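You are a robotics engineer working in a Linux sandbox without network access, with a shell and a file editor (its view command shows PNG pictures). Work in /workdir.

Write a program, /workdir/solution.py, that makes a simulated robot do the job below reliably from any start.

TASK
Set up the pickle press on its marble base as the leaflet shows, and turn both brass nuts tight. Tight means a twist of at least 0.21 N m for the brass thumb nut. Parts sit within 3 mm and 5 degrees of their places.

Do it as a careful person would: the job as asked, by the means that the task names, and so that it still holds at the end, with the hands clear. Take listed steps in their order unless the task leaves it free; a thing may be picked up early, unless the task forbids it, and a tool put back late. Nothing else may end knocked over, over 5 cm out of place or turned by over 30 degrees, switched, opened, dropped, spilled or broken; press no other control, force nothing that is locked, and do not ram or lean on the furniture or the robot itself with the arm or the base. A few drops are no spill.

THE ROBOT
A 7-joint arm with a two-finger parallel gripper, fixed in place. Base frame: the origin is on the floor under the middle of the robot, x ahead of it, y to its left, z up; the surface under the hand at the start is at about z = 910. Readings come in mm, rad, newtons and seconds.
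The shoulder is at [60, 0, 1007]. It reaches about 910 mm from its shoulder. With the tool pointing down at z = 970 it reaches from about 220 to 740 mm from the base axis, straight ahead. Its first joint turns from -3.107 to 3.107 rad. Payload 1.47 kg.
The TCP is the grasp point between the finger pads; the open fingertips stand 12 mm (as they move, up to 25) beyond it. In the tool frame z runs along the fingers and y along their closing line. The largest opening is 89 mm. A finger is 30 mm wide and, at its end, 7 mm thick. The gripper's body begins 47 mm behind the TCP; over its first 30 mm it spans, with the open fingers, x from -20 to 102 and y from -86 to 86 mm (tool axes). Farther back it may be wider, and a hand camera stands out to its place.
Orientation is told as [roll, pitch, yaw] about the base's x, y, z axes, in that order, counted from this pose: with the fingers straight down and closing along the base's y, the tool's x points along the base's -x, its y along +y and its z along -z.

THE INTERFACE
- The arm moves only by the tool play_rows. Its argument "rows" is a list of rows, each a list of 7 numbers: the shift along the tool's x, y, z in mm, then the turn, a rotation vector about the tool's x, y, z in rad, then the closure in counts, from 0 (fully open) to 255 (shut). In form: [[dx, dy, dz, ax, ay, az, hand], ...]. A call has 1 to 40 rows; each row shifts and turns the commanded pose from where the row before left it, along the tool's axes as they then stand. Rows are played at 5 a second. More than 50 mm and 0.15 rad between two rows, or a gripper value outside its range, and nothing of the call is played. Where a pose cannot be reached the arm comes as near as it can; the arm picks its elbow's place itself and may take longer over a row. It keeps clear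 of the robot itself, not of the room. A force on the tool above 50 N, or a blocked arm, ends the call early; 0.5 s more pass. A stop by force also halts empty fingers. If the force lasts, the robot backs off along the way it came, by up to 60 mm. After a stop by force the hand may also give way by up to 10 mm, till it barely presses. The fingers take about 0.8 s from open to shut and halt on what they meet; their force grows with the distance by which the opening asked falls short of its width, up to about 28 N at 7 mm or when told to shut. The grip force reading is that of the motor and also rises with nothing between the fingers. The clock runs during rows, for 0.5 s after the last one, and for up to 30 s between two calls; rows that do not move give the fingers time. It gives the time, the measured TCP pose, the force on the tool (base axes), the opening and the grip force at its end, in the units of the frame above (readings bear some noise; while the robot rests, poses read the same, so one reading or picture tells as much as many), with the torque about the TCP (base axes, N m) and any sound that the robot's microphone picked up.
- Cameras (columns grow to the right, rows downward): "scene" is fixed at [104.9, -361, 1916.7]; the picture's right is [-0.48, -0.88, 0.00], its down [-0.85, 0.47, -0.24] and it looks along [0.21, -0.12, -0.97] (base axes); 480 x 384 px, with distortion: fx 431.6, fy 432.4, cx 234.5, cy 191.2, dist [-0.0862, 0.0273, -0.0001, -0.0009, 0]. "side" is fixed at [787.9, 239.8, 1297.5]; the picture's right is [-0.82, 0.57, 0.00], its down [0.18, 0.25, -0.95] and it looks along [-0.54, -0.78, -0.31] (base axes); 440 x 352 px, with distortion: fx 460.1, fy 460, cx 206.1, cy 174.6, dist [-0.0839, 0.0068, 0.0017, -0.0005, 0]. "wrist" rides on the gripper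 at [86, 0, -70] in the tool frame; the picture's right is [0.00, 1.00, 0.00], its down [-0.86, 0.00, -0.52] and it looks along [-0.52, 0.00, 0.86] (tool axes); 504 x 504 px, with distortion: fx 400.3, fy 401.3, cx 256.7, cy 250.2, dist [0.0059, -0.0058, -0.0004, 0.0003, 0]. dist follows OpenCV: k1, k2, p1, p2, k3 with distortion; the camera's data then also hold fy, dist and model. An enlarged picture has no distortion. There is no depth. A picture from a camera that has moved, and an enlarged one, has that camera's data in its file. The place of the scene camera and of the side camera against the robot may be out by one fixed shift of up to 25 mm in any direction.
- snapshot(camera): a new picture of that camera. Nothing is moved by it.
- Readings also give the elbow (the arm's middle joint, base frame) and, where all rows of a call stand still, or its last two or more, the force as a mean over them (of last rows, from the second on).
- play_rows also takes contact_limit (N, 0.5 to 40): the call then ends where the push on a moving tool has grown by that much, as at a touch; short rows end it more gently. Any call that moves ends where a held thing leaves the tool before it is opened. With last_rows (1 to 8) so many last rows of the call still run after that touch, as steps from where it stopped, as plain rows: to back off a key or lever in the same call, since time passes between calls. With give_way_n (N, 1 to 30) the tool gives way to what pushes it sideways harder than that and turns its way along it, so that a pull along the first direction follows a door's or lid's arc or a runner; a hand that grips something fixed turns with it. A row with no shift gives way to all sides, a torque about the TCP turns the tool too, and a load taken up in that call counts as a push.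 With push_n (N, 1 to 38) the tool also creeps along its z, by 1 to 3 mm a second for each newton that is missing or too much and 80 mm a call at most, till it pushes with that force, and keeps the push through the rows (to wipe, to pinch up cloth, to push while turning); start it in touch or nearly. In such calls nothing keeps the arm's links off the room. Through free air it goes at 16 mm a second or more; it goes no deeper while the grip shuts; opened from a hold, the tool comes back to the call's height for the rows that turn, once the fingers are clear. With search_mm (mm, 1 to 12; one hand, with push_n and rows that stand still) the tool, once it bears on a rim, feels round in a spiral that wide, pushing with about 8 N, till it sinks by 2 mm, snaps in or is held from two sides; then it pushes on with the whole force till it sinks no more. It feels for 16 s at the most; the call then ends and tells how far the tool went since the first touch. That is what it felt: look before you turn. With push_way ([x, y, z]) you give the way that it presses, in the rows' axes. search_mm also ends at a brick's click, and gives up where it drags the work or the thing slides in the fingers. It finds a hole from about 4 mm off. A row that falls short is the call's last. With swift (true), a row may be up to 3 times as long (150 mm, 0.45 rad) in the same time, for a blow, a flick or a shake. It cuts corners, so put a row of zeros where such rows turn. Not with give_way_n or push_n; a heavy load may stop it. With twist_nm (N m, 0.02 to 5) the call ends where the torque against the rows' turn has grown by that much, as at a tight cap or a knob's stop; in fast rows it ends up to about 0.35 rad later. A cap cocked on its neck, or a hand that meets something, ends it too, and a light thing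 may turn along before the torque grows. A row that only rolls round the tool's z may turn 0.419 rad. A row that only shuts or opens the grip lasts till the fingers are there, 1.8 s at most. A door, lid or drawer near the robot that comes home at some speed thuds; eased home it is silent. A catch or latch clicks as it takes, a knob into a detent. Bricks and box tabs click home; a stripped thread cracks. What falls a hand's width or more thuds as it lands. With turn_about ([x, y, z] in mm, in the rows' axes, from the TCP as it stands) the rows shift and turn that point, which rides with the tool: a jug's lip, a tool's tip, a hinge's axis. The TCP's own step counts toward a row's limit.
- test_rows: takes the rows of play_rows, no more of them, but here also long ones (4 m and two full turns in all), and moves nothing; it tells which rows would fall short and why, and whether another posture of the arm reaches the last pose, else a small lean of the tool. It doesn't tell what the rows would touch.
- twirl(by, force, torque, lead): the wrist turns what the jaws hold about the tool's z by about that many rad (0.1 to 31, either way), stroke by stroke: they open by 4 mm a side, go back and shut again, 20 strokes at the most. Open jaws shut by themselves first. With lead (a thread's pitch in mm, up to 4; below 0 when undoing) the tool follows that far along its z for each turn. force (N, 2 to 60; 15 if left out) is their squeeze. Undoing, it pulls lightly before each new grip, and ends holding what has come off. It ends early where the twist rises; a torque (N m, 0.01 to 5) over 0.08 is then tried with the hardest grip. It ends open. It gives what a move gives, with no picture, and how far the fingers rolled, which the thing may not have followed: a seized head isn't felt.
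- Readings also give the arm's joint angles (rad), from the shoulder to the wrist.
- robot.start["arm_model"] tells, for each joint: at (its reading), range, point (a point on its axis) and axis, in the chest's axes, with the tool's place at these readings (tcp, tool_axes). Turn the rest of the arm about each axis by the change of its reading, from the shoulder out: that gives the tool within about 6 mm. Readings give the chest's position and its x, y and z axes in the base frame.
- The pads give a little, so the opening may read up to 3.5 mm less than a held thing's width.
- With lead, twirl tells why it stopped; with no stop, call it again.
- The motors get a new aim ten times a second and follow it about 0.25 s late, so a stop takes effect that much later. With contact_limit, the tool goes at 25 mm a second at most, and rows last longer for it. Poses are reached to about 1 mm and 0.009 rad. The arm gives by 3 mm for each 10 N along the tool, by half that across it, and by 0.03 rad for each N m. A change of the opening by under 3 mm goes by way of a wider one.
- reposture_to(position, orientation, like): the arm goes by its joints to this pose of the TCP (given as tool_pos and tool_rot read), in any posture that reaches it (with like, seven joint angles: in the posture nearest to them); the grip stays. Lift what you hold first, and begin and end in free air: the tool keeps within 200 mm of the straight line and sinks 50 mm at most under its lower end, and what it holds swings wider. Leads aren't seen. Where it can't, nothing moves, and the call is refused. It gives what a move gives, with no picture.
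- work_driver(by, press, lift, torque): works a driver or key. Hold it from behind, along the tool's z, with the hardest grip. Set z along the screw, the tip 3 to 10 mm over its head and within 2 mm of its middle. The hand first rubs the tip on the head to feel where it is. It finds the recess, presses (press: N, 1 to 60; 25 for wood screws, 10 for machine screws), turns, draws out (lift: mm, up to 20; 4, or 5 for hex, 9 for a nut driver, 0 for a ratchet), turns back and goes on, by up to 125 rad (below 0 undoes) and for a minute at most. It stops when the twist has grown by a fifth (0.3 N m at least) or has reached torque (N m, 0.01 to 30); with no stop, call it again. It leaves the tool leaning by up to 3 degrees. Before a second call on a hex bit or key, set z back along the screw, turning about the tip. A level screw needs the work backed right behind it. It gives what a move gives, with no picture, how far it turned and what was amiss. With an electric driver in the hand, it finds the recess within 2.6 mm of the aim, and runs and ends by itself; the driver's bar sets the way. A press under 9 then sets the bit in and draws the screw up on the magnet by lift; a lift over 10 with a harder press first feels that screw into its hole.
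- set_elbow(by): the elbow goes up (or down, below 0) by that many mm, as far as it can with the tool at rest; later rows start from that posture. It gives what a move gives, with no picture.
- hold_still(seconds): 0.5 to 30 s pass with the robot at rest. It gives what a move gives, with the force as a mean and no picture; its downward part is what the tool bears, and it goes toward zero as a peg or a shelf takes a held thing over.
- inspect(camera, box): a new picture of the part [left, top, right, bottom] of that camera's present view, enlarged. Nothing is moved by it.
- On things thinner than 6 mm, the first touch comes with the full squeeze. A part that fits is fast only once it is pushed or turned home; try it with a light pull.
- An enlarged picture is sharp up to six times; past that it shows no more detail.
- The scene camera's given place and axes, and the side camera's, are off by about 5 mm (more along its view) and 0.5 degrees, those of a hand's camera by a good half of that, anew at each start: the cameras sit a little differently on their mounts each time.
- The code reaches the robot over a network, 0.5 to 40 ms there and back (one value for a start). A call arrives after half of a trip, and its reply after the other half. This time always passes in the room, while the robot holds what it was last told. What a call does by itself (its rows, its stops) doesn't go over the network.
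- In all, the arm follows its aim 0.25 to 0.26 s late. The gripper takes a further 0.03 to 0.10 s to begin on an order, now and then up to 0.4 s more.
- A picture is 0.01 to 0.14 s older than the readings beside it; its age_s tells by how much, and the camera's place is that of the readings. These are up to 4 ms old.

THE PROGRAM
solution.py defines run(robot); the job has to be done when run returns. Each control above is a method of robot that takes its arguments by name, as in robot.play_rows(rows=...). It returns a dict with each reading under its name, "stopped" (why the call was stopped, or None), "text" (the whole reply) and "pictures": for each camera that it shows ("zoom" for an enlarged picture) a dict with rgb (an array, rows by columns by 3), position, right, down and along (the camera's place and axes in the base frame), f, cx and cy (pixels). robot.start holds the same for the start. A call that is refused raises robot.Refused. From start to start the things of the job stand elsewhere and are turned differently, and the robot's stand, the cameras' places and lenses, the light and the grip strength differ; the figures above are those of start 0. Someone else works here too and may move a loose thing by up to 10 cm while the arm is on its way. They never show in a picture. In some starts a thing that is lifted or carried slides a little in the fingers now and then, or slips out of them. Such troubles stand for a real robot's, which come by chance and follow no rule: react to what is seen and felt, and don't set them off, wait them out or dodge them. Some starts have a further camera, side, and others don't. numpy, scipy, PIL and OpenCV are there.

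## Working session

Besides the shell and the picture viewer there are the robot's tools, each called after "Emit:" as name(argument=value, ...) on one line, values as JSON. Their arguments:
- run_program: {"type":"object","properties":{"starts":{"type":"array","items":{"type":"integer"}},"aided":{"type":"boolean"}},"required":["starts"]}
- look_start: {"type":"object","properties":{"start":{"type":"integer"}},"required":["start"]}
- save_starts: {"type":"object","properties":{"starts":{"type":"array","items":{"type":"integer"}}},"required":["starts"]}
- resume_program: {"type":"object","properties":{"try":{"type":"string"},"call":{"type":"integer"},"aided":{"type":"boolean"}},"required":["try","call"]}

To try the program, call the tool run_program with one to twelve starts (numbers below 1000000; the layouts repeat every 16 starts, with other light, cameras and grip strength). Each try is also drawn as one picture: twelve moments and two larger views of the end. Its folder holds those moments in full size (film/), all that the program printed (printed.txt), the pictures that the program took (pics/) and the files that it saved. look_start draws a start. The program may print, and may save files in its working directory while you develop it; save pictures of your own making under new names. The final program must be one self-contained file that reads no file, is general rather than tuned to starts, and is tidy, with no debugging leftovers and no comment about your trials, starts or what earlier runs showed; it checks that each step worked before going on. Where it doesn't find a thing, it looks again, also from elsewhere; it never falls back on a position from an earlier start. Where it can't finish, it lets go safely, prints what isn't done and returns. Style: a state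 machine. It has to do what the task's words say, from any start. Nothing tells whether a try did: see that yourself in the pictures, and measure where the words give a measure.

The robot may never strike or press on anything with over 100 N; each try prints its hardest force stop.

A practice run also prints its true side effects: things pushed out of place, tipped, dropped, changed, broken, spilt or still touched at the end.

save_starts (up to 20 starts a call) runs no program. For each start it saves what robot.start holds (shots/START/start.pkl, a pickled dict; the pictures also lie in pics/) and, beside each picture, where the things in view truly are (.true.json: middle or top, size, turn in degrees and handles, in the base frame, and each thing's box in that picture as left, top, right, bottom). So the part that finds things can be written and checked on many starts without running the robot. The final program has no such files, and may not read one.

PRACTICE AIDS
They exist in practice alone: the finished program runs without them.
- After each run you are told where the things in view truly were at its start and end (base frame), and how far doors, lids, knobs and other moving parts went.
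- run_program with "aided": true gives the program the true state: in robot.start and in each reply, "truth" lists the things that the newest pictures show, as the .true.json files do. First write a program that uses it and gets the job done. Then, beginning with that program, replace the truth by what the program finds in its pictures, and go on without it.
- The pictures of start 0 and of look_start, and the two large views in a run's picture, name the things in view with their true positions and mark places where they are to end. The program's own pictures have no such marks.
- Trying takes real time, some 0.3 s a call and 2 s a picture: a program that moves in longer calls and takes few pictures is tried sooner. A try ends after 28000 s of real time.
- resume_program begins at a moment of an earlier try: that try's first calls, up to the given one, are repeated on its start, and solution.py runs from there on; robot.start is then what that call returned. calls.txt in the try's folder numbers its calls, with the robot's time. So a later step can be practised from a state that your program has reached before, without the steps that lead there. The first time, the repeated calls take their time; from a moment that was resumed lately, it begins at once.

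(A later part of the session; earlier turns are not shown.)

View /workdir/o.png

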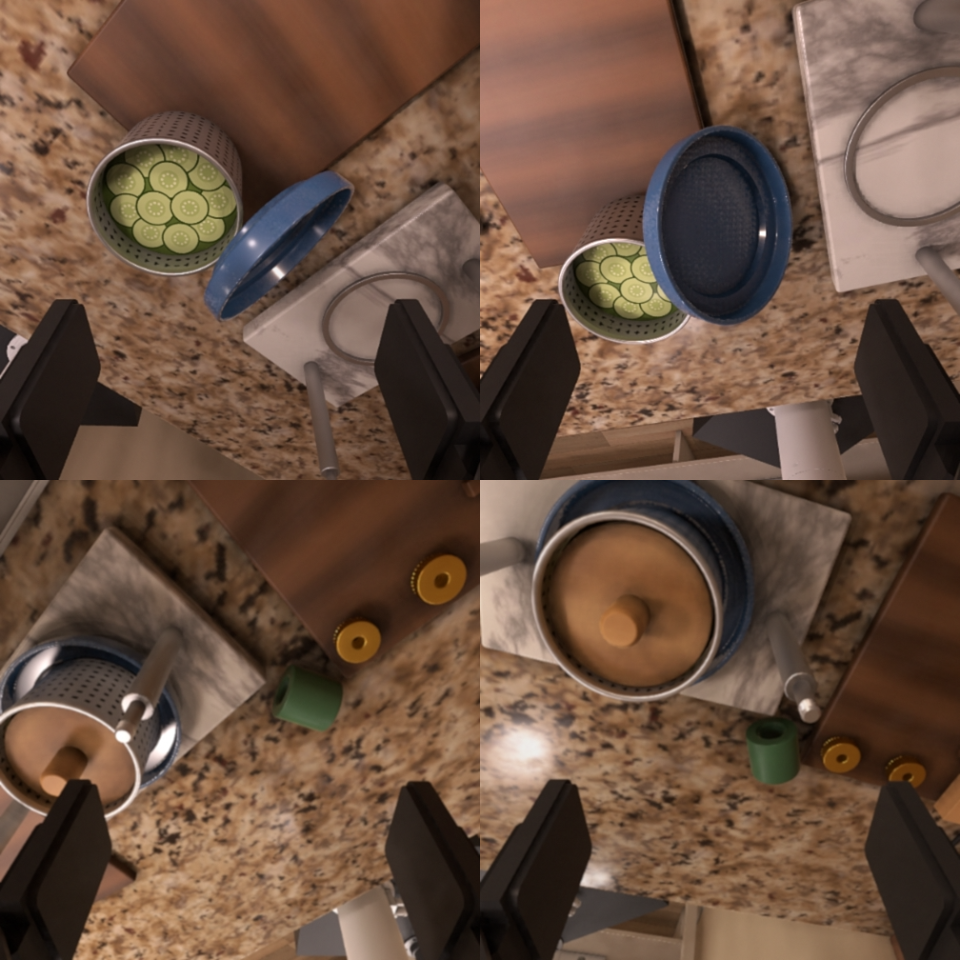

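```bash
cd /workdir && ls && wc -l src/*.py && cat build.sh && cat src/a_geom.py
```

```text
__pycache__
build.sh
dev
mont.py
o.png
pics
runs
shots
solution.py
src
src_v1
src_v2
start0
  224 src/a_geom.py
  431 src/b_vision.py
  279 src/c_motion.py
  135 src/d_grasp.py
  638 src/e_job.py
 1707 total
#!/bin/bash
# build.sh [dev [extra.py]]
cd /workdir; cat src/*.py > solution.py
[ "$1" = dev ] && cat dev/wrap.py $2 >> solution.py
python -m py_compile solution.py && wc -l solution.py
"""Sets up the pickle press on its marble base and turns both brass nuts tight.

Units are mm, rad and N. A "frame" is a 4 x 4 transform; a part's frame has its origin in the middle
of its foot and z along its axis. A "pose" of the hand is [x, y, z, roll, pitch, yaw] as the robot
reads it, with the yaw unwrapped so that it tells the wrist joint's turn.
"""
from dataclasses import dataclass, field
from functools import lru_cache, partial
from itertools import product

import cv2
import numpy as np
from scipy import ndimage
from scipy.optimize import least_squares
from scipy.spatial.transform import Rotation

rad = np.radians
UP = np.array([0., 0., 1.])
COUNTER = 910.
SHOULDER = np.array([60., 0., 1007.])
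TOOL_DOWN = np.diag([-1., 1., -1.])
FULL_OPENING = 88.9


class Trouble(Exception):
    """A step did not go as planned."""


# ---------------------------------------------------------------- geometry

def unit(v):
    return v / np.maximum(np.linalg.norm(v, axis=-1, keepdims=True), 1e-9)


def frame(origin=(0, 0, 0), turn=(0, 0, 0)):
    T = np.eye(4)
    T[:3, :3] = Rotation.from_rotvec(turn).as_matrix()
    T[:3, 3] = origin
    return T


def about(point, turn):
    return frame(point, turn) @ frame(-np.asarray(point))


def apply(T, points):
    return np.asarray(points) @ T[:3, :3].T + T[:3, 3]


def invert(T):
    return np.linalg.inv(T)


def angle(T):
    return Rotation.from_matrix(T[:3, :3]).magnitude()


def tilt(T):
    return np.arccos(np.clip(T[2, 2], -1, 1))


def heading(T):
    return np.arctan2(T[1, 0], T[0, 0])


def lined_up(turn):
    """The smallest turn that lays a line as this one does."""
    return (turn + np.pi / 2) % np.pi - np.pi / 2


def span(low, high, step):
    return np.linspace(low, high, int(np.ceil((high - low) / step)) + 1)


def grid(*axes):
    return np.stack(np.meshgrid(*axes, indexing='ij'), -1).reshape(-1, len(axes))


def circle(radius, z, step, x=0.):
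    a = span(0, 2 * np.pi, min(step / max(radius, 1e-3), 0.8))[:-1]
    return np.c_[x + radius * np.cos(a), radius * np.sin(a), np.full_like(a, z)]


class Tube:
    """An upright cylinder, hollow if it has an inner radius; its radii are less by taper at its foot."""

    def __init__(self, outer, low, high, inner=0., x=0., taper=0.):
        self.outer, self.low, self.high, self.inner, self.x = outer, low, high, inner, x
        self.slope = taper / (high - low)

    def distance(self, p):
        r = np.hypot(p[..., 0] - self.x, p[..., 1]) + self.slope * (self.high - p[..., 2])
        d = np.maximum(r - self.outer, np.maximum(self.low - p[..., 2], p[..., 2] - self.high))
        return np.maximum(d, self.inner - r) if self.inner else d

    def surface(self, step):
        rings = [(r, z) for r in span(self.inner, self.outer, step) for z in (self.low, self.high)]
        rings += [(r, z) for r in (self.inner, self.outer) if r for z in span(self.low, self.high, step)[1:-1]]
        return np.vstack([circle(max(r - self.slope * (self.high - z), 0), z, step, self.x) for r, z in rings])


class Box:
    def __init__(self, xs, ys, zs):
        self.low, self.high = np.sort(np.array([xs, ys, zs], float)).T

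    def distance(self, p):
        d = np.maximum(self.low - p, p - self.high)
        return np.maximum(d[..., 0], np.maximum(d[..., 1], d[..., 2]))

    def surface(self, step):
        p = grid(*[span(a, b, step) for a, b in zip(self.low, self.high)])
        return p[self.distance(p) > -1e-6]

    def edges(self):
        corners = grid(*zip(self.low, self.high))
        return [(a, b) for a in corners for b in corners if (a < b).sum() == 1 and (a <= b).all()]


def tip_length(opening):
    """How far the fingertips stand beyond the TCP."""
    return np.sqrt(55 ** 2 - (35.465 - (FULL_OPENING - opening) / 2) ** 2) - 30.04


def hand_solids(opening):
    """The fingers, the gripper's body, the camera and the wrist, in the tool frame."""
    y, tip = opening / 2, tip_length(opening)
    solids = [Box((-20, 20), (-54, 54), (-80, -47)), Box((-40, 40), (-54, 54), (-165, -80)),
              Box((-62, -40), (-25, 25), (-137, -93)), Box((40, 72), (-12, 12), (-135, -70)),
              Box((72, 104), (-16, 16), (-100, -53)), Tube(52, -290, -165)]
    for s in (-1, 1):
        solids += [Box((-15, 15), (s * y, s * (y + 7)), (tip - 40, tip)),
                   Box((-8, 8), (s * (y + 7), s * (y + 13.5)), (tip - 40, tip - 9)),
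                   Box((-16, 16), (s * y, s * (y + 27)), (tip - 55, tip - 36)),
                   Box((-20, 20), (s * y, s * min(y + 50, 86)), (-75, tip - 55))]
    return solids


# ---------------------------------------------------------------- the parts

@dataclass(eq=False)
class Kind:
    """Shape and look of a part."""
    name: str
    solids: list                 # the first one bears the part's colour
    colour: tuple                # mean and spread of log(R/G), log(B/G) and brightness, against the counter
    circles: list = ()           # visible round edges: radius, z, x
    bead: tuple = ()             # a rolled rim: its radius, its z and half its thickness
    limbs: list = ()             # round sides seen in outline: radius and z at both ends, x
    step: float = 2.             # distance between points along its edges

    @property
    def round(self):
        return isinstance(self.solids[0], Tube)

    @property
    def height(self):
        return self.surface(6)[:, 2].max()

    @property
    def radius(self):
        return np.linalg.norm(self.surface(6)[:, :2], axis=1).max()

    @lru_cache(maxsize=None)
    def surface(self, step):
        points = np.vstack([s.surface(step) for s in self.solids])
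        return points[np.min([s.distance(points) for s in self.solids], 0) > -0.01]

    def nearest(self, T, other):
        """Of the frames in which the part looks as it does at T, the one most like the other."""
        turn = invert(T) @ other
        spin = np.arctan2(turn[1, 0] - turn[0, 1], turn[0, 0] + turn[1, 1])
        return T @ frame(turn=UP * (spin if self.round else np.pi * np.round(spin / np.pi)))

    def edges(self, eye):
        """Points on the part's edges and the edges' directions, for a camera at eye (part frame)."""
        points, along = [], []
        for r, z, x in self.circles:
            points.append(circle(r, z, min(self.step, r / 5), x))
            along.append(np.cross(UP, points[-1] - [x, 0, z]) / r)
        for side in (1, -1) if self.bead else ():
            core = circle(*self.bead[:2], self.step)
            along.append(unit(np.cross(UP, core)))
            points.append(core + side * self.bead[2] * unit(np.cross(along[-1], core - eye)))
        lines = [] if self.round else self.solids[0].edges()
        for r0, z0, r1, z1, x in self.limbs:
            grazing = (r0 + (r1 - r0) * (eye[2] - z0) / (z1 - z0)) / max(np.hypot(eye[0] - x, eye[1]), 1e-3)
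            if grazing < 0.95:
                for a in np.arctan2(eye[1], eye[0] - x) + np.array([-1, 1]) * np.arccos(grazing):
                    lines.append([np.array([x + r * np.cos(a), r * np.sin(a), z]) for r, z in ((r0, z0), (r1, z1))])
        for a, b in lines:
            length = np.linalg.norm(b - a)
            points.append(a + np.outer(span(1, length - 1, self.step), b - a) / length)
            along.append(np.tile((b - a) / length, (len(points[-1]), 1)))
        return np.vstack(points), np.vstack(along)


POST_X = 86.
WOOD = ((0.15, -0.235, 0.1), (0.045, 0.06, 0.3))
BASE = Kind('marble base',
            [Box((-109.8, 109.8), (-72.4, 72.4), (2, 23.5)), Tube(55, 23.5, 28, 49.5)]
            + [Tube(r, 23.5, top, x=x) for r, top in ((7.5, 125), (4, 150)) for x in (-POST_X, POST_X)],
            ((-0.13, 0.165, 0.45), (0.035, 0.04, 0.4)),
            circles=[(49.4, 27.8, 0), (55.2, 28, 0)] + [(r, z, x) for r, z in ((7.4, 124.8), (3.1, 150))
                                                        for x in (-POST_X, POST_X)],
            limbs=[(*limb, x) for limb in ((7.45, 26, 7.45, 124), (3.95, 126, 3.95, 148)) for x in (-POST_X, POST_X)],
            step=4)
DISH = Kind('drip dish', [Tube(62.5, 4.7, 9.2, 49), Tube(48, 0, 4.7), Tube(65, 4.7, 24, 62, taper=2.7)],
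            ((-0.37, 0.42, 0.), (0.11, 0.09, 0.55)),
            circles=[(59.8, 11.6, 0), (48.9, 9.7, 0), (47, 5.2, 0), (62.1, 5.2, 0)], bead=(63.1, 23.6, 1.5), step=3)
BASKET = Kind('cucumber basket', [Tube(43, 40, 44), Tube(45.1, 0, 66, 43.4), Tube(44, 0, 40)],
              ((-0.24, -0.2, 0.5), (0.045, 0.09, 0.4)),
              circles=[(45.7, 1.5, 0), (44.3, 43.6, 0)], bead=(44.95, 65.9, 1.4),
              limbs=[(45.7, 2, 45.7, 62, 0)], step=2.5)
PLATE = Kind('pressing plate', [Tube(42, 0, 11), Tube(10, 11, 37)], WOOD,
             circles=[(41.9, 10.7, 0), (42, 1.7, 0), (40.5, 0, 0), (8, 37, 0)], limbs=[(10, 13, 10, 33, 0)])
BLOCK = Kind('pressing block', [Tube(21, 28, 40), Tube(21, 0, 28, 11)],
             ((-0.46, -0.15, -0.2), (0.09, 0.07, 0.45)),
             circles=[(20.7, 39.3, 0), (20.8, 0.3, 0), (12.6, 0, 0), (10.6, 2, 0)], limbs=[(21, 2, 21, 38, 0)], step=1.5)
BAR = Kind('cross bar', [Box((-107.8, 107.8), (-15.9, 15.9), (0.2, 17.9))], WOOD,
           circles=[(4.95, z, x) for z in (0.2, 17.9) for x in (-POST_X, POST_X)], step=3)
NUT = Kind('thumb nut', [Tube(15, 6, 16, 4.2), Tube(9, 0, 6, 4.2)],
           ((0.19, -0.84, 0.), (0.1, 0.19, 0.6)),
           circles=[(14.65, 16, 0), (4.5, 16, 0), (14.75, 6.1, 0), (8.6, 0, 0), (4.3, 0, 0), (9, 5.9, 0)],
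           limbs=[(14.9, 7, 14.9, 15, 0), (9, 0.5, 9, 6, 0)], step=1.2)
```

```bash
cd /workdir && cat src/b_vision.py
```

```text
# ---------------------------------------------------------------- pictures

def sample(image, uv):
    uv = np.asarray(uv, np.float32).reshape(-1, uv.shape[-2], 2)
    return cv2.remap(image, uv, None, cv2.INTER_LINEAR, borderMode=cv2.BORDER_CONSTANT)


def log_colour(rgb):
    c = np.log(cv2.GaussianBlur(rgb.astype(np.float32), (0, 0), 0.9) + 6)
    return np.dstack([c[..., 0] - c[..., 1], c[..., 2] - c[..., 1], c[..., 1]])


def counter_colour(pictures):
    """A camera's colour of the speckled counter, against which all other colours are told."""
    speckled = []
    for picture in pictures:
        c = log_colour(picture['rgb'])
        detail = np.abs(c[..., 2] - cv2.GaussianBlur(c[..., 2], (0, 0), 3))
        busy = cv2.medianBlur(np.uint8(np.clip(detail * 600, 0, 255)), 21)
        speckled.append(c[(busy >= np.percentile(busy, 70)) & (c[..., 0] > 0.1) & (c[..., 2] > 3.3)])
    return np.median(np.vstack(speckled), 0)


def told_frame(picture):
    """The frame of a camera as its picture's data give it."""
    camera = np.eye(4)
    camera[:3] = np.stack([picture[k] for k in ('right', 'down', 'along', 'position')], 1)
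    return camera


class View:
    """A picture with its camera's geometry, the counter's colour in it, and the hand (solids, frame) that it shows."""

    def __init__(self, picture, camera, counter=None, hand=None):
        self.rgb, self.counter, self.hand = picture['rgb'], counter, hand
        self.axes, self.eye = camera[:3, :3], camera[:3, 3]
        self.K = np.array([[picture['f'], 0, picture['cx']], [0, picture.get('fy', picture['f']), picture['cy']],
                           [0, 0, 1]], float)
        self.dist = np.array(picture.get('dist', np.zeros(5)), float)
        self.cache = {}

    def project(self, points):
        c = (points - self.eye) @ self.axes
        depth = np.maximum(c[..., 2], 1.)
        x, y = np.clip(c[..., 0] / depth, -1.2, 1.2), np.clip(c[..., 1] / depth, -1.2, 1.2)
        if self.dist.any():
            k1, k2, p1, p2, k3 = self.dist
            r = x * x + y * y
            gain = 1 + r * (k1 + r * (k2 + r * k3))
            x, y = x * gain + 2 * p1 * x * y + p2 * (r + 2 * x * x), y * gain + p1 * (r + 2 * y * y) + 2 * p2 * x * y
        return np.stack([x * self.K[0, 0] + self.K[0, 2], y * self.K[1, 1] + self.K[1, 2]], -1)

    def sweep(self, image, points, shifts):
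        """An image's values where the points appear, for each of these shifts of them."""
        c, s, uv = (np.float32(a).T for a in ((points - self.eye) @ self.axes, shifts @ self.axes, self.project(points)))
        depth, f = np.maximum(c[2] + s[2, :, None], 1), np.float32(self.K.diagonal())
        u, v = ((f[i] * c[i] + f[i] * s[i, :, None]) / depth + (uv[i] - f[i] * c[i] / c[2]) for i in (0, 1))
        return cv2.remap(image, u, v, cv2.INTER_LINEAR, borderMode=cv2.BORDER_CONSTANT)

    def rays(self, uv):
        flat = cv2.undistortPoints(np.float64(uv).reshape(-1, 1, 2), self.K, self.dist).reshape(-1, 2)
        return unit(np.c_[flat, np.ones(len(flat))] @ self.axes.T)

    def on_counter(self, uv):
        rays = self.rays(uv)
        return self.eye + rays * ((COUNTER - self.eye[2]) / rays[:, 2:])

    def pixel(self, point):
        """The size of a pixel at this point."""
        return max((point - self.eye) @ self.axes[:, 2], 30) / self.K[0, 0]

    def frames(self, points, border=3):
        uv = self.project(points)
        return ((uv > border) & (uv < np.array(self.rgb.shape[1::-1]) - 1 - border)).all(-1)

    def sees(self, points, own, others):
        """Which points lie in the picture and are hidden neither by their own part nor by others."""
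        seen = self.frames(points)

        def hide(solids, T, starts, ways, steps, margin):
            local = apply(invert(T), starts[seen, None] + ways[seen, None] * steps[:, None])
            seen[seen] = ~np.any([(s.distance(local) < margin).any(1) for s in solids], 0)

        ways, steps = unit(self.eye - points), np.r_[1.5:30:1.5, 30:200:4]
        steps = steps[steps < np.linalg.norm(self.eye - points, axis=1).mean()]
        hide(*own, points, ways, steps, -0.4)
        for solids, T in others:
            hide(solids, T, points, ways, steps[1:], 0.8)
        if self.hand:
            far = min(np.linalg.norm(self.eye - points, axis=1).min(), 150)
            hide(*self.hand, np.broadcast_to(self.eye, points.shape), -ways, np.arange(55, far, 3.), 1.)
            hide(*self.hand, points, ways, steps[1:20], 0.8)
        return seen

    def likeness(self, kind, tolerance):
        """How well each pixel's colour fits the part, from 0 to 1."""
        if (kind, tolerance) not in self.cache:
            mean, spread = np.float32(kind.colour)
            misfit = (((log_colour(self.rgb) - self.counter - mean) / spread / tolerance) ** 2).sum(-1)
            self.cache[kind, tolerance] = np.float32(1 / (1 + misfit ** 3))
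        return self.cache[kind, tolerance]

    def edge_field(self, blur):
        """Each pixel's edge direction as a doubled angle, scaled by the squared contrast, and that contrast."""
        blur = 0.7 * 1.3 ** max(0, round(np.log(blur / 0.7) / np.log(1.3)))
        if blur not in self.cache:
            r, g, b = cv2.split(cv2.GaussianBlur(self.rgb.astype(np.float32), (0, 0), blur))
            level = cv2.GaussianBlur(r + g + b, (0, 0), 4 * blur + 4) / 3 + 15
            image = np.dstack([(r + g + b) / 3, 1.5 * (r - g), 1.5 * (b - g)])
            gy, gx = np.gradient(image, axis=(0, 1)) * (np.float32(2.5 * np.hypot(blur, 1)) / level[..., None])
            self.cache[blur] = np.dstack([(gx * gx - gy * gy).sum(-1), (2 * gx * gy).sum(-1), (gx * gx + gy * gy).sum(-1)])
        return self.cache[blur]


class Outline:
    """The edges and the coloured skin that a part shows in one view, in the part's frame."""

    def __init__(self, kind, T, view, others, thin=1):
        self.kind, self.view = kind, view
        points, along = (a[::thin] for a in kind.edges(apply(invert(T), view.eye)))
        skin = kind.solids[0].surface(kind.step * 3)
        skin = skin[::max(1, len(skin) * thin // 400)]
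        seen = view.sees(apply(T, np.vstack([points, skin])), (kind.solids, T), others)
        self.points, self.along = points[seen[:len(points)]], along[seen[:len(points)]]
        self.skin = skin[seen[len(points):]]
        self.pixel = view.pixel(apply(T, UP * kind.height / 2))

    def placed(self, T):
        """The edge points, the directions across the edges, and those directions in the picture as doubled angles."""
        points = apply(T, self.points)
        across = unit(np.cross(points - self.view.eye, self.along @ T[:3, :3].T))
        t = unit(self.view.project(points + self.along @ T[:3, :3].T * 0.2) - self.view.project(points))
        return points, across, np.c_[t[:, 1] ** 2 - t[:, 0] ** 2, -2 * t[:, 0] * t[:, 1]]

    def colour(self, T, shifts):
        if not len(self.skin):
            return np.zeros(len(shifts))
        return self.view.sweep(self.view.likeness(self.kind, 3.2), apply(T, self.skin), shifts).mean(1)

    def rough_scores(self, T, shifts, blur):
        """How well the part fits the picture at each of these shifts."""
        points, _, angle = self.placed(T)
        (cos, sin), f = np.float32(angle).T, self.view.sweep(self.view.edge_field(blur / self.pixel), points, shifts)
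        return ((f[..., 0] * cos + f[..., 1] * sin) / (f[..., 2] + 0.01)).mean(1) + 0.5 * self.colour(T, shifts)

    def nearest_edges(self, T, window):
        """For each edge point: how far across lies the picture's edge, and how clear it is (0 to 1)."""
        points, across, angle = self.placed(T)
        window = max(window, 1.5 * self.pixel)
        offsets = np.linspace(-1.5 * window, 1.5 * window, 31)
        f = sample(self.view.edge_field(max(window / 6, 0.1) / self.pixel),
                   self.view.project(points[:, None] + across[:, None] * offsets[:, None]))
        strength = np.sqrt(np.maximum((f[..., :2] * angle[:, None]).sum(-1), 0))
        left, middle, right = strength[:, :-2], strength[:, 1:-1], strength[:, 2:]
        worth = (middle >= np.maximum(left, right)) * middle / (middle + 0.1) * np.exp(-0.5 * (offsets[1:-1] / window) ** 2)
        at = np.arange(len(points)), worth.argmax(1)
        shift = 0.5 * (left[at] - right[at]) / np.minimum(left[at] - 2 * middle[at] + right[at], -1e-6)
        found = offsets[1:-1][at[1]] + np.clip(shift, -1, 1) * (offsets[1] - offsets[0])
        return points, across, found, (worth[at] > 0) * middle[at] ** 2 / (middle[at] ** 2 + 0.05 ** 2)


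FLAT = [8, 8, 0.1, 0.0005, 0.0005, 0.05]     # the slack of a thing that can only slide on the counter
STILL = [0.4, 0.4, 0.1, 0.0005, 0.0005, 0.003]
LOOSE = [5, 5, 3, 0.02, 0.02, 0.05]


@dataclass
class Fit:
    T: np.ndarray
    edges: float = 0.            # share of the part's visible edges that the pictures show
    colour: float = 0.           # share of its visible skin that has its colour
    size: int = 1                # how many points of its edges are visible

    @property
    def bonus(self):
        return 0.5 * min(self.colour, 0.8)

    @property
    def score(self):
        return self.edges + self.bonus

    @property
    def merit(self):
        """The score by which different stances compare: the one that explains more of the picture is better."""
        return self.edges + 0.27 * np.log(self.size)

    @property
    def good(self):
        return self.edges > (0.6 if self.colour > 0.15 else 0.76)

    @property
    def sure(self):
        return self.good and self.edges > 0.73


def best_of(*fits):
    return max(fits, key=lambda fit: (fit.good, fit.score))


def outlines(kind, T, views, others, thin=1):
    return [o for o in (Outline(kind, T, v, others, thin) for v in views) if len(o.points) * thin >= 24]


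def refine(kind, T, views, others, slack, axes=np.eye(3), windows=(3, 2, 1.2, 0.7, 0.5)):
    """Pulls a part's frame onto the pictures' edges. slack: how far it may shift and turn along these axes."""
    moved, shown = np.zeros(6), []
    for i, window in enumerate(windows):
        if i in (0, 2):
            shown = outlines(kind, T, views, others)
        if not shown:
            return Fit(T)
        middle = apply(T, UP * kind.height / 2)
        points, across, found, clear = map(np.concatenate, zip(*[o.nearest_edges(T, window) for o in shown]))
        noise = np.concatenate([np.full(len(o.points), np.hypot(0.15, 0.6 * o.pixel)) for o in shown])
        J = np.c_[across @ axes, np.cross(points - middle, across) @ axes]
        prior, step = 1 / np.square(slack), np.zeros(6)
        for _ in range(5):
            weight = 0.1 * clear / noise ** 2 / (1 + ((found - J @ step) / np.maximum(noise, window / 4)) ** 2)
            step = np.linalg.solve((J.T * weight) @ J + np.diag(prior), (J.T * weight) @ found - prior * moved)
        moved += step
        T = frame(middle + axes @ step[:3], axes @ step[3:]) @ frame(-middle) @ T
    hits = clear / (1 + ((found - J @ step) / (2.5 * noise)) ** 4)
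    colour = np.average([o.colour(T, np.zeros((1, 3)))[0] for o in shown], weights=[len(o.points) for o in shown])
    return Fit(T, hits.sum() / (len(hits) + 8), colour, len(hits))


def search(kind, seeds, shifts, views, others, slack, axes=np.eye(3)):
    """Tries each seed frame at each shift, and refines the most promising ones."""
    tried = []
    for T in seeds:
        shown = outlines(kind, T, views, others, thin=2)
        if shown:
            scores = np.average([o.rough_scores(T, shifts, 0.45 * kind.step) for o in shown], 0,
                                [len(o.points) for o in shown])
            for _ in range(4 if len(seeds) == 1 else 2 if len(seeds) < 9 else 1):
                peak = scores.argmax()
                tried.append((scores[peak], frame(shifts[peak]) @ T))
                scores[np.linalg.norm(shifts - shifts[peak], axis=1) < 1.6 * kind.step] = -1
    tried.sort(key=lambda t: -t[0])
    fits = [refine(kind, T, views, others, slack, axes) for score, T in tried[:5 + len(seeds) // 8]
            if score > 0.6 * tried[0][0]]
    return max(fits, key=lambda fit: fit.merit + fit.bonus, default=Fit(seeds[0]))


def follow(kind, guesses, shifts, view, others, tight, slack, axes=np.eye(3)):
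    """Fits a part near the first of these frames. It keeps within the tight slack unless the picture speaks against that."""
    def refined(T):
        return refine(kind, T, [view], others, slack, axes)

    still = refine(kind, guesses[0], [view], others, tight, axes)
    if still.edges > 0.87:
        return still
    best = best_of(search(kind, guesses[:1], shifts, [view], others, slack, axes), *map(refined, guesses))
    nearer = 2.5 * unit(view.eye - best.T[:3, 3])    # depth is the hardest to tell
    for step in () if kind is BASE else (nearer, -nearer):
        while (other := refined(frame(step) @ best.T)).score > best.score + 0.01:
            best = other
    return best if best.score > still.score + 0.04 else still


def stances(kind, yaw, fallen):
    """Families of turns (yaw, pitch, roll) in which a part may rest, each with whether it then lies askew."""
    if kind.round:
        around = np.arange(0, 360, 15)
        families = [([(0, 0, 0)], False), ([(0, 180, 0)], False), (grid(around, [90], [0]), False),
                    (grid(around[::2], [12, 25, 40], [0]), True), (grid(around[::2], [62, 118, 141, 162], [0]), True)]
    else:
        families = [(grid([-3, -1, 1, 3], [0], [0]), False), (grid([-3, -1, 1, 3], [0], [90]), False),
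                    (grid([-4, 0, 4], [-24, -16, -10, -5, 0, 5, 10, 16, 24], [-25, 0, 25, 90]), True)]
    return [(rad(turns) + [yaw, 0, 0], askew) for turns, askew in families[:None if fallen else 1]]


def resting(kind, turn, spot, support):
    """The frame of a part that rests, so turned, on a surface, with its middle over the spot."""
    T = frame(turn=Rotation.from_euler('ZYX', turn).as_rotvec())
    lowest = 0. if kind is BASE else apply(T, kind.surface(6))[:, 2].min()
    return frame(np.r_[spot - apply(T, UP * kind.height / 2)[:2], support - lowest]) @ T


def candidates(kind, views, middle, supports):
    """Spots around middle where the pictures show a patch of the part's colour and size: (spot, yaw, support)."""
    cell, body = 3., kind.solids[0]
    xs = np.arange(-560, 561, cell)
    cells = grid(middle[0] + xs, middle[1] + xs, [0.]).reshape(len(xs), len(xs), 3)
    near = np.arange(-int(kind.radius / cell) - 5, int(kind.radius / cell) + 6) * cell
    top = body.surface(6)[:, 2].max()
    yaws = [0.] if kind.round else rad(np.arange(0, 180, 6))
    best = np.full(cells.shape[:2], -1.)
    which = np.zeros(cells.shape[:2] + (2,))
    for support in COUNTER + np.array(supports):
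        points = cells + UP * (support + top - 3)
        shown = [v.frames(points) for v in views]
        likeness = sum(sample(v.likeness(kind, 2.2), v.project(points)) for v in views) / (np.sum(shown, 0) + 0.3)
        for yaw in yaws:
            local = apply(frame(turn=UP * -yaw), grid(near, near, [0.])).reshape(len(near), len(near), 3)
            d = np.hypot(*local.T[:2]) - body.outer if kind.round else body.distance(local + UP * top / 2)
            inside, around = d < -1, (d > 4) & (d < 14)
            response = cv2.filter2D(np.float32(likeness), -1, inside / inside.sum() - 0.8 * around / around.sum())
            which[response > best] = yaw, support
            best = np.maximum(best, response)
    peaks = np.argwhere((best == ndimage.maximum_filter(best, 11)) & (best > 0.06))
    peaks = sorted(map(tuple, peaks), key=lambda at: -best[at])[:8]
    return [(cells[at][:2], *which[at]) for at in peaks]


def clearest(views, point, count):
    """The views that show a point largest."""
    showing = [v for v in views if v.sees(point[None], ([], np.eye(4)), [])[0] and v.frames(point, 25)]
    return sorted(showing, key=lambda v: np.linalg.norm(v.eye - point))[:count]


def find(kind, views, middle, others, possible, fallen=False, supports=(0, 12, 22)):
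    """The best fit of a part anywhere in these views.

    possible: tells whether its middle can be at a point; fallen: whether it may lie in any way;
    supports: the heights above the counter on which it may rest.
    """
    spots = [(spot, yaw, support) for spot, yaw, support in candidates(kind, views, middle, [0] if kind is BASE else supports)
             if possible(np.r_[spot, support + kind.height / 2])]
    reach = (51, 9) if kind is BAR else (21, 21) if kind.radius > 44 else (9, 9)
    shifts = grid(*[span(-r, r, 0.75 * kind.step) for r in reach], [0.])
    best = Fit(np.eye(4))
    for spot, yaw, support in spots[:3 if fallen else 5]:
        near = clearest(views, np.r_[spot, support + kind.height / 2], 3 if fallen else 4)
        sight = np.mean([unit(v.eye - np.r_[spot, support]) for v in near] + [UP * 1e-3], 0)
        levels = [0.] if kind is BASE else span(0, 24, 4) - min(support - COUNTER, 12 if support > COUNTER + 24 else 24)
        tried = (apply(frame(turn=UP * yaw), shifts) + np.outer(levels, sight / sight[2])[:, None]).reshape(-1, 3)
        fits = []
        for turns, askew in stances(kind, yaw, fallen):
            if askew and max(entry[2].edges for entry in fits) > 0.85:
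                break
            slack = FLAT if kind is BASE else [10, 10, 8] + ([0.3] * 3 if askew else [0.01, 0.01, 0.2])
            fit = search(kind, [resting(kind, turn, spot, support) for turn in turns], tried, near, others, slack)
            fit = fit if possible(apply(fit.T, UP * kind.height / 2)) else Fit(fit.T)
            fits.append((fit.good, fit.merit - 0.04 * askew, fit))
        best = best_of(best, max(fits, key=lambda entry: entry[:2])[2])
        if best.sure:
            break
    return best


# ---------------------------------------------------------------- the camera's mount and the room

def match_pictures(pictures):
    """Pairs of pixels that show the same speck in two pictures: (first, second, its pixels, the other's)."""
    sift = cv2.SIFT_create(contrastThreshold=0.008)
    found = [sift.detectAndCompute(cv2.cvtColor(p['rgb'], cv2.COLOR_RGB2GRAY), None) for p in pictures]
    pixels = [np.array([k.pt for k in keys]) - 0.25 for keys, _ in found]
    matches = []
    for i in range(len(pictures)):
        for j in range(i):
            pairs = np.array([(a.queryIdx, a.trainIdx) for a, b in cv2.BFMatcher().knnMatch(found[i][1], found[j][1], 2)
                              if a.distance < 0.8 * b.distance])
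            if len(pairs) >= 10:
                matches.append((i, j, pixels[i][pairs[:, 0]], pixels[j][pairs[:, 1]]))
    return matches


def calibrate(shots, matches, mount):
    """The camera's true frame in the tool frame: with it the counter's specks lie still from picture to picture."""
    def apart(change, pairs):
        views = [View(picture, T @ mount @ frame(change[:3], change[3:])) for picture, (_, T) in shots]
        return [(views[i].on_counter(a) - views[j].on_counter(b))[:, :2] for i, j, a, b in pairs]

    change = np.zeros(6)
    for limit in (14, 4, 1.5):
        kept = []
        for (i, j, a, b), gap in zip(matches, apart(change, matches)):
            flat = np.linalg.norm(gap, axis=1) < limit
            if flat.sum() >= 25:
                kept.append((i, j, *(c[flat][::1 + flat.sum() // 200] for c in (a, b))))
        if len(kept) < 4:
            raise Trouble('the counter shows too little to check the hand camera against')
        change = least_squares(lambda c: np.concatenate(apart(c, kept)).ravel(), change, loss='soft_l1',
                               f_scale=limit / 4, x_scale=[1, 1, 1, .003, .003, .003]).x
    return mount @ frame(change[:3], change[3:])


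def bare_counter(views, cells):
    """Which of these cells at the counter's height show the same specks from two sides, so that nothing covers them."""
    def local(image):
        return cv2.GaussianBlur(image, (0, 0), 2.5)

    patterns = []
    for view in views:
        plan = sample(cv2.GaussianBlur(log_colour(view.rgb)[..., 2], (0, 0), 0.7), view.project(cells))
        detail = (plan - local(plan)) * ndimage.binary_erosion(view.frames(cells), iterations=5)
        patterns.append(detail / np.sqrt(local(detail ** 2) + 0.0002))
    agreement = np.max([local(a * patterns[j]) for i, a in enumerate(patterns) for j in range(i)
                        if np.linalg.norm(views[i].eye - views[j].eye) > 90], 0)
    bare = ndimage.binary_opening(cv2.GaussianBlur(agreement, (0, 0), 3) > 0.6, iterations=8)
    return ndimage.binary_erosion(ndimage.binary_fill_holes(bare) & ndimage.binary_closing(bare, iterations=6), iterations=3)


def triangulate(views, matches):
    cloud = []
    for i, j, first, second in matches:
        a, b, apart = views[i].rays(first), views[j].rays(second), views[j].eye - views[i].eye
        c = np.minimum((a * b).sum(1), 0.9999)
        s, t = (a @ apart - c * (b @ apart)) / (1 - c * c), (c * (a @ apart) - b @ apart) / (1 - c * c)
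        p, q = views[i].eye + a * s[:, None], views[j].eye + b * t[:, None]
        sure = (np.linalg.norm(p - q, axis=1) < 2) & (c < np.cos(rad(8))) & (s > 100) & (t > 100)
        cloud.append((p + q)[sure] / 2)
    return np.vstack(cloud)


def steep_planes(cloud, clear):
    """Walls and the standing leaflet, as (normal, offset); the points in clear lie in front of them all."""
    cloud = cloud[cloud[:, 2] > COUNTER + 25]
    cloud = cloud[np.unique(np.round(cloud / 6), axis=0, return_index=True)[1]]
    planes, dice = [], np.random.default_rng(0)
    while len(cloud) >= 12 and len(planes) < 5:
        a, b, c = cloud[dice.integers(len(cloud), size=(3, 4000))]
        normals = unit(np.cross(b - a, c - a))
        normals *= np.sign(((SHOULDER - a) * normals).sum(1))[:, None]
        offsets = (a * normals).sum(1)
        fit = (np.abs(normals[:, 2] - 0.25) < 0.35) & ((clear @ normals.T - offsets).min(0) > 20)
        on = (np.abs(cloud @ normals.T - offsets) < 3) & fit
        on = on[:, on.sum(0).argmax()]
        if on.sum() < 12:
            break
        middle = cloud[on].mean(0)
        normal = np.linalg.svd(cloud[on] - middle, full_matrices=False)[2][2]
        if abs(normal[2]) < 0.1:
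            normal = np.r_[np.linalg.svd((cloud[on] - middle)[:, :2], full_matrices=False)[2][1], 0]
        normal *= np.sign((SHOULDER - middle) @ normal)
        planes.append((normal, middle @ normal))
        cloud = cloud[((cloud - middle) @ normal > 12) & ~on]
    return planes
```

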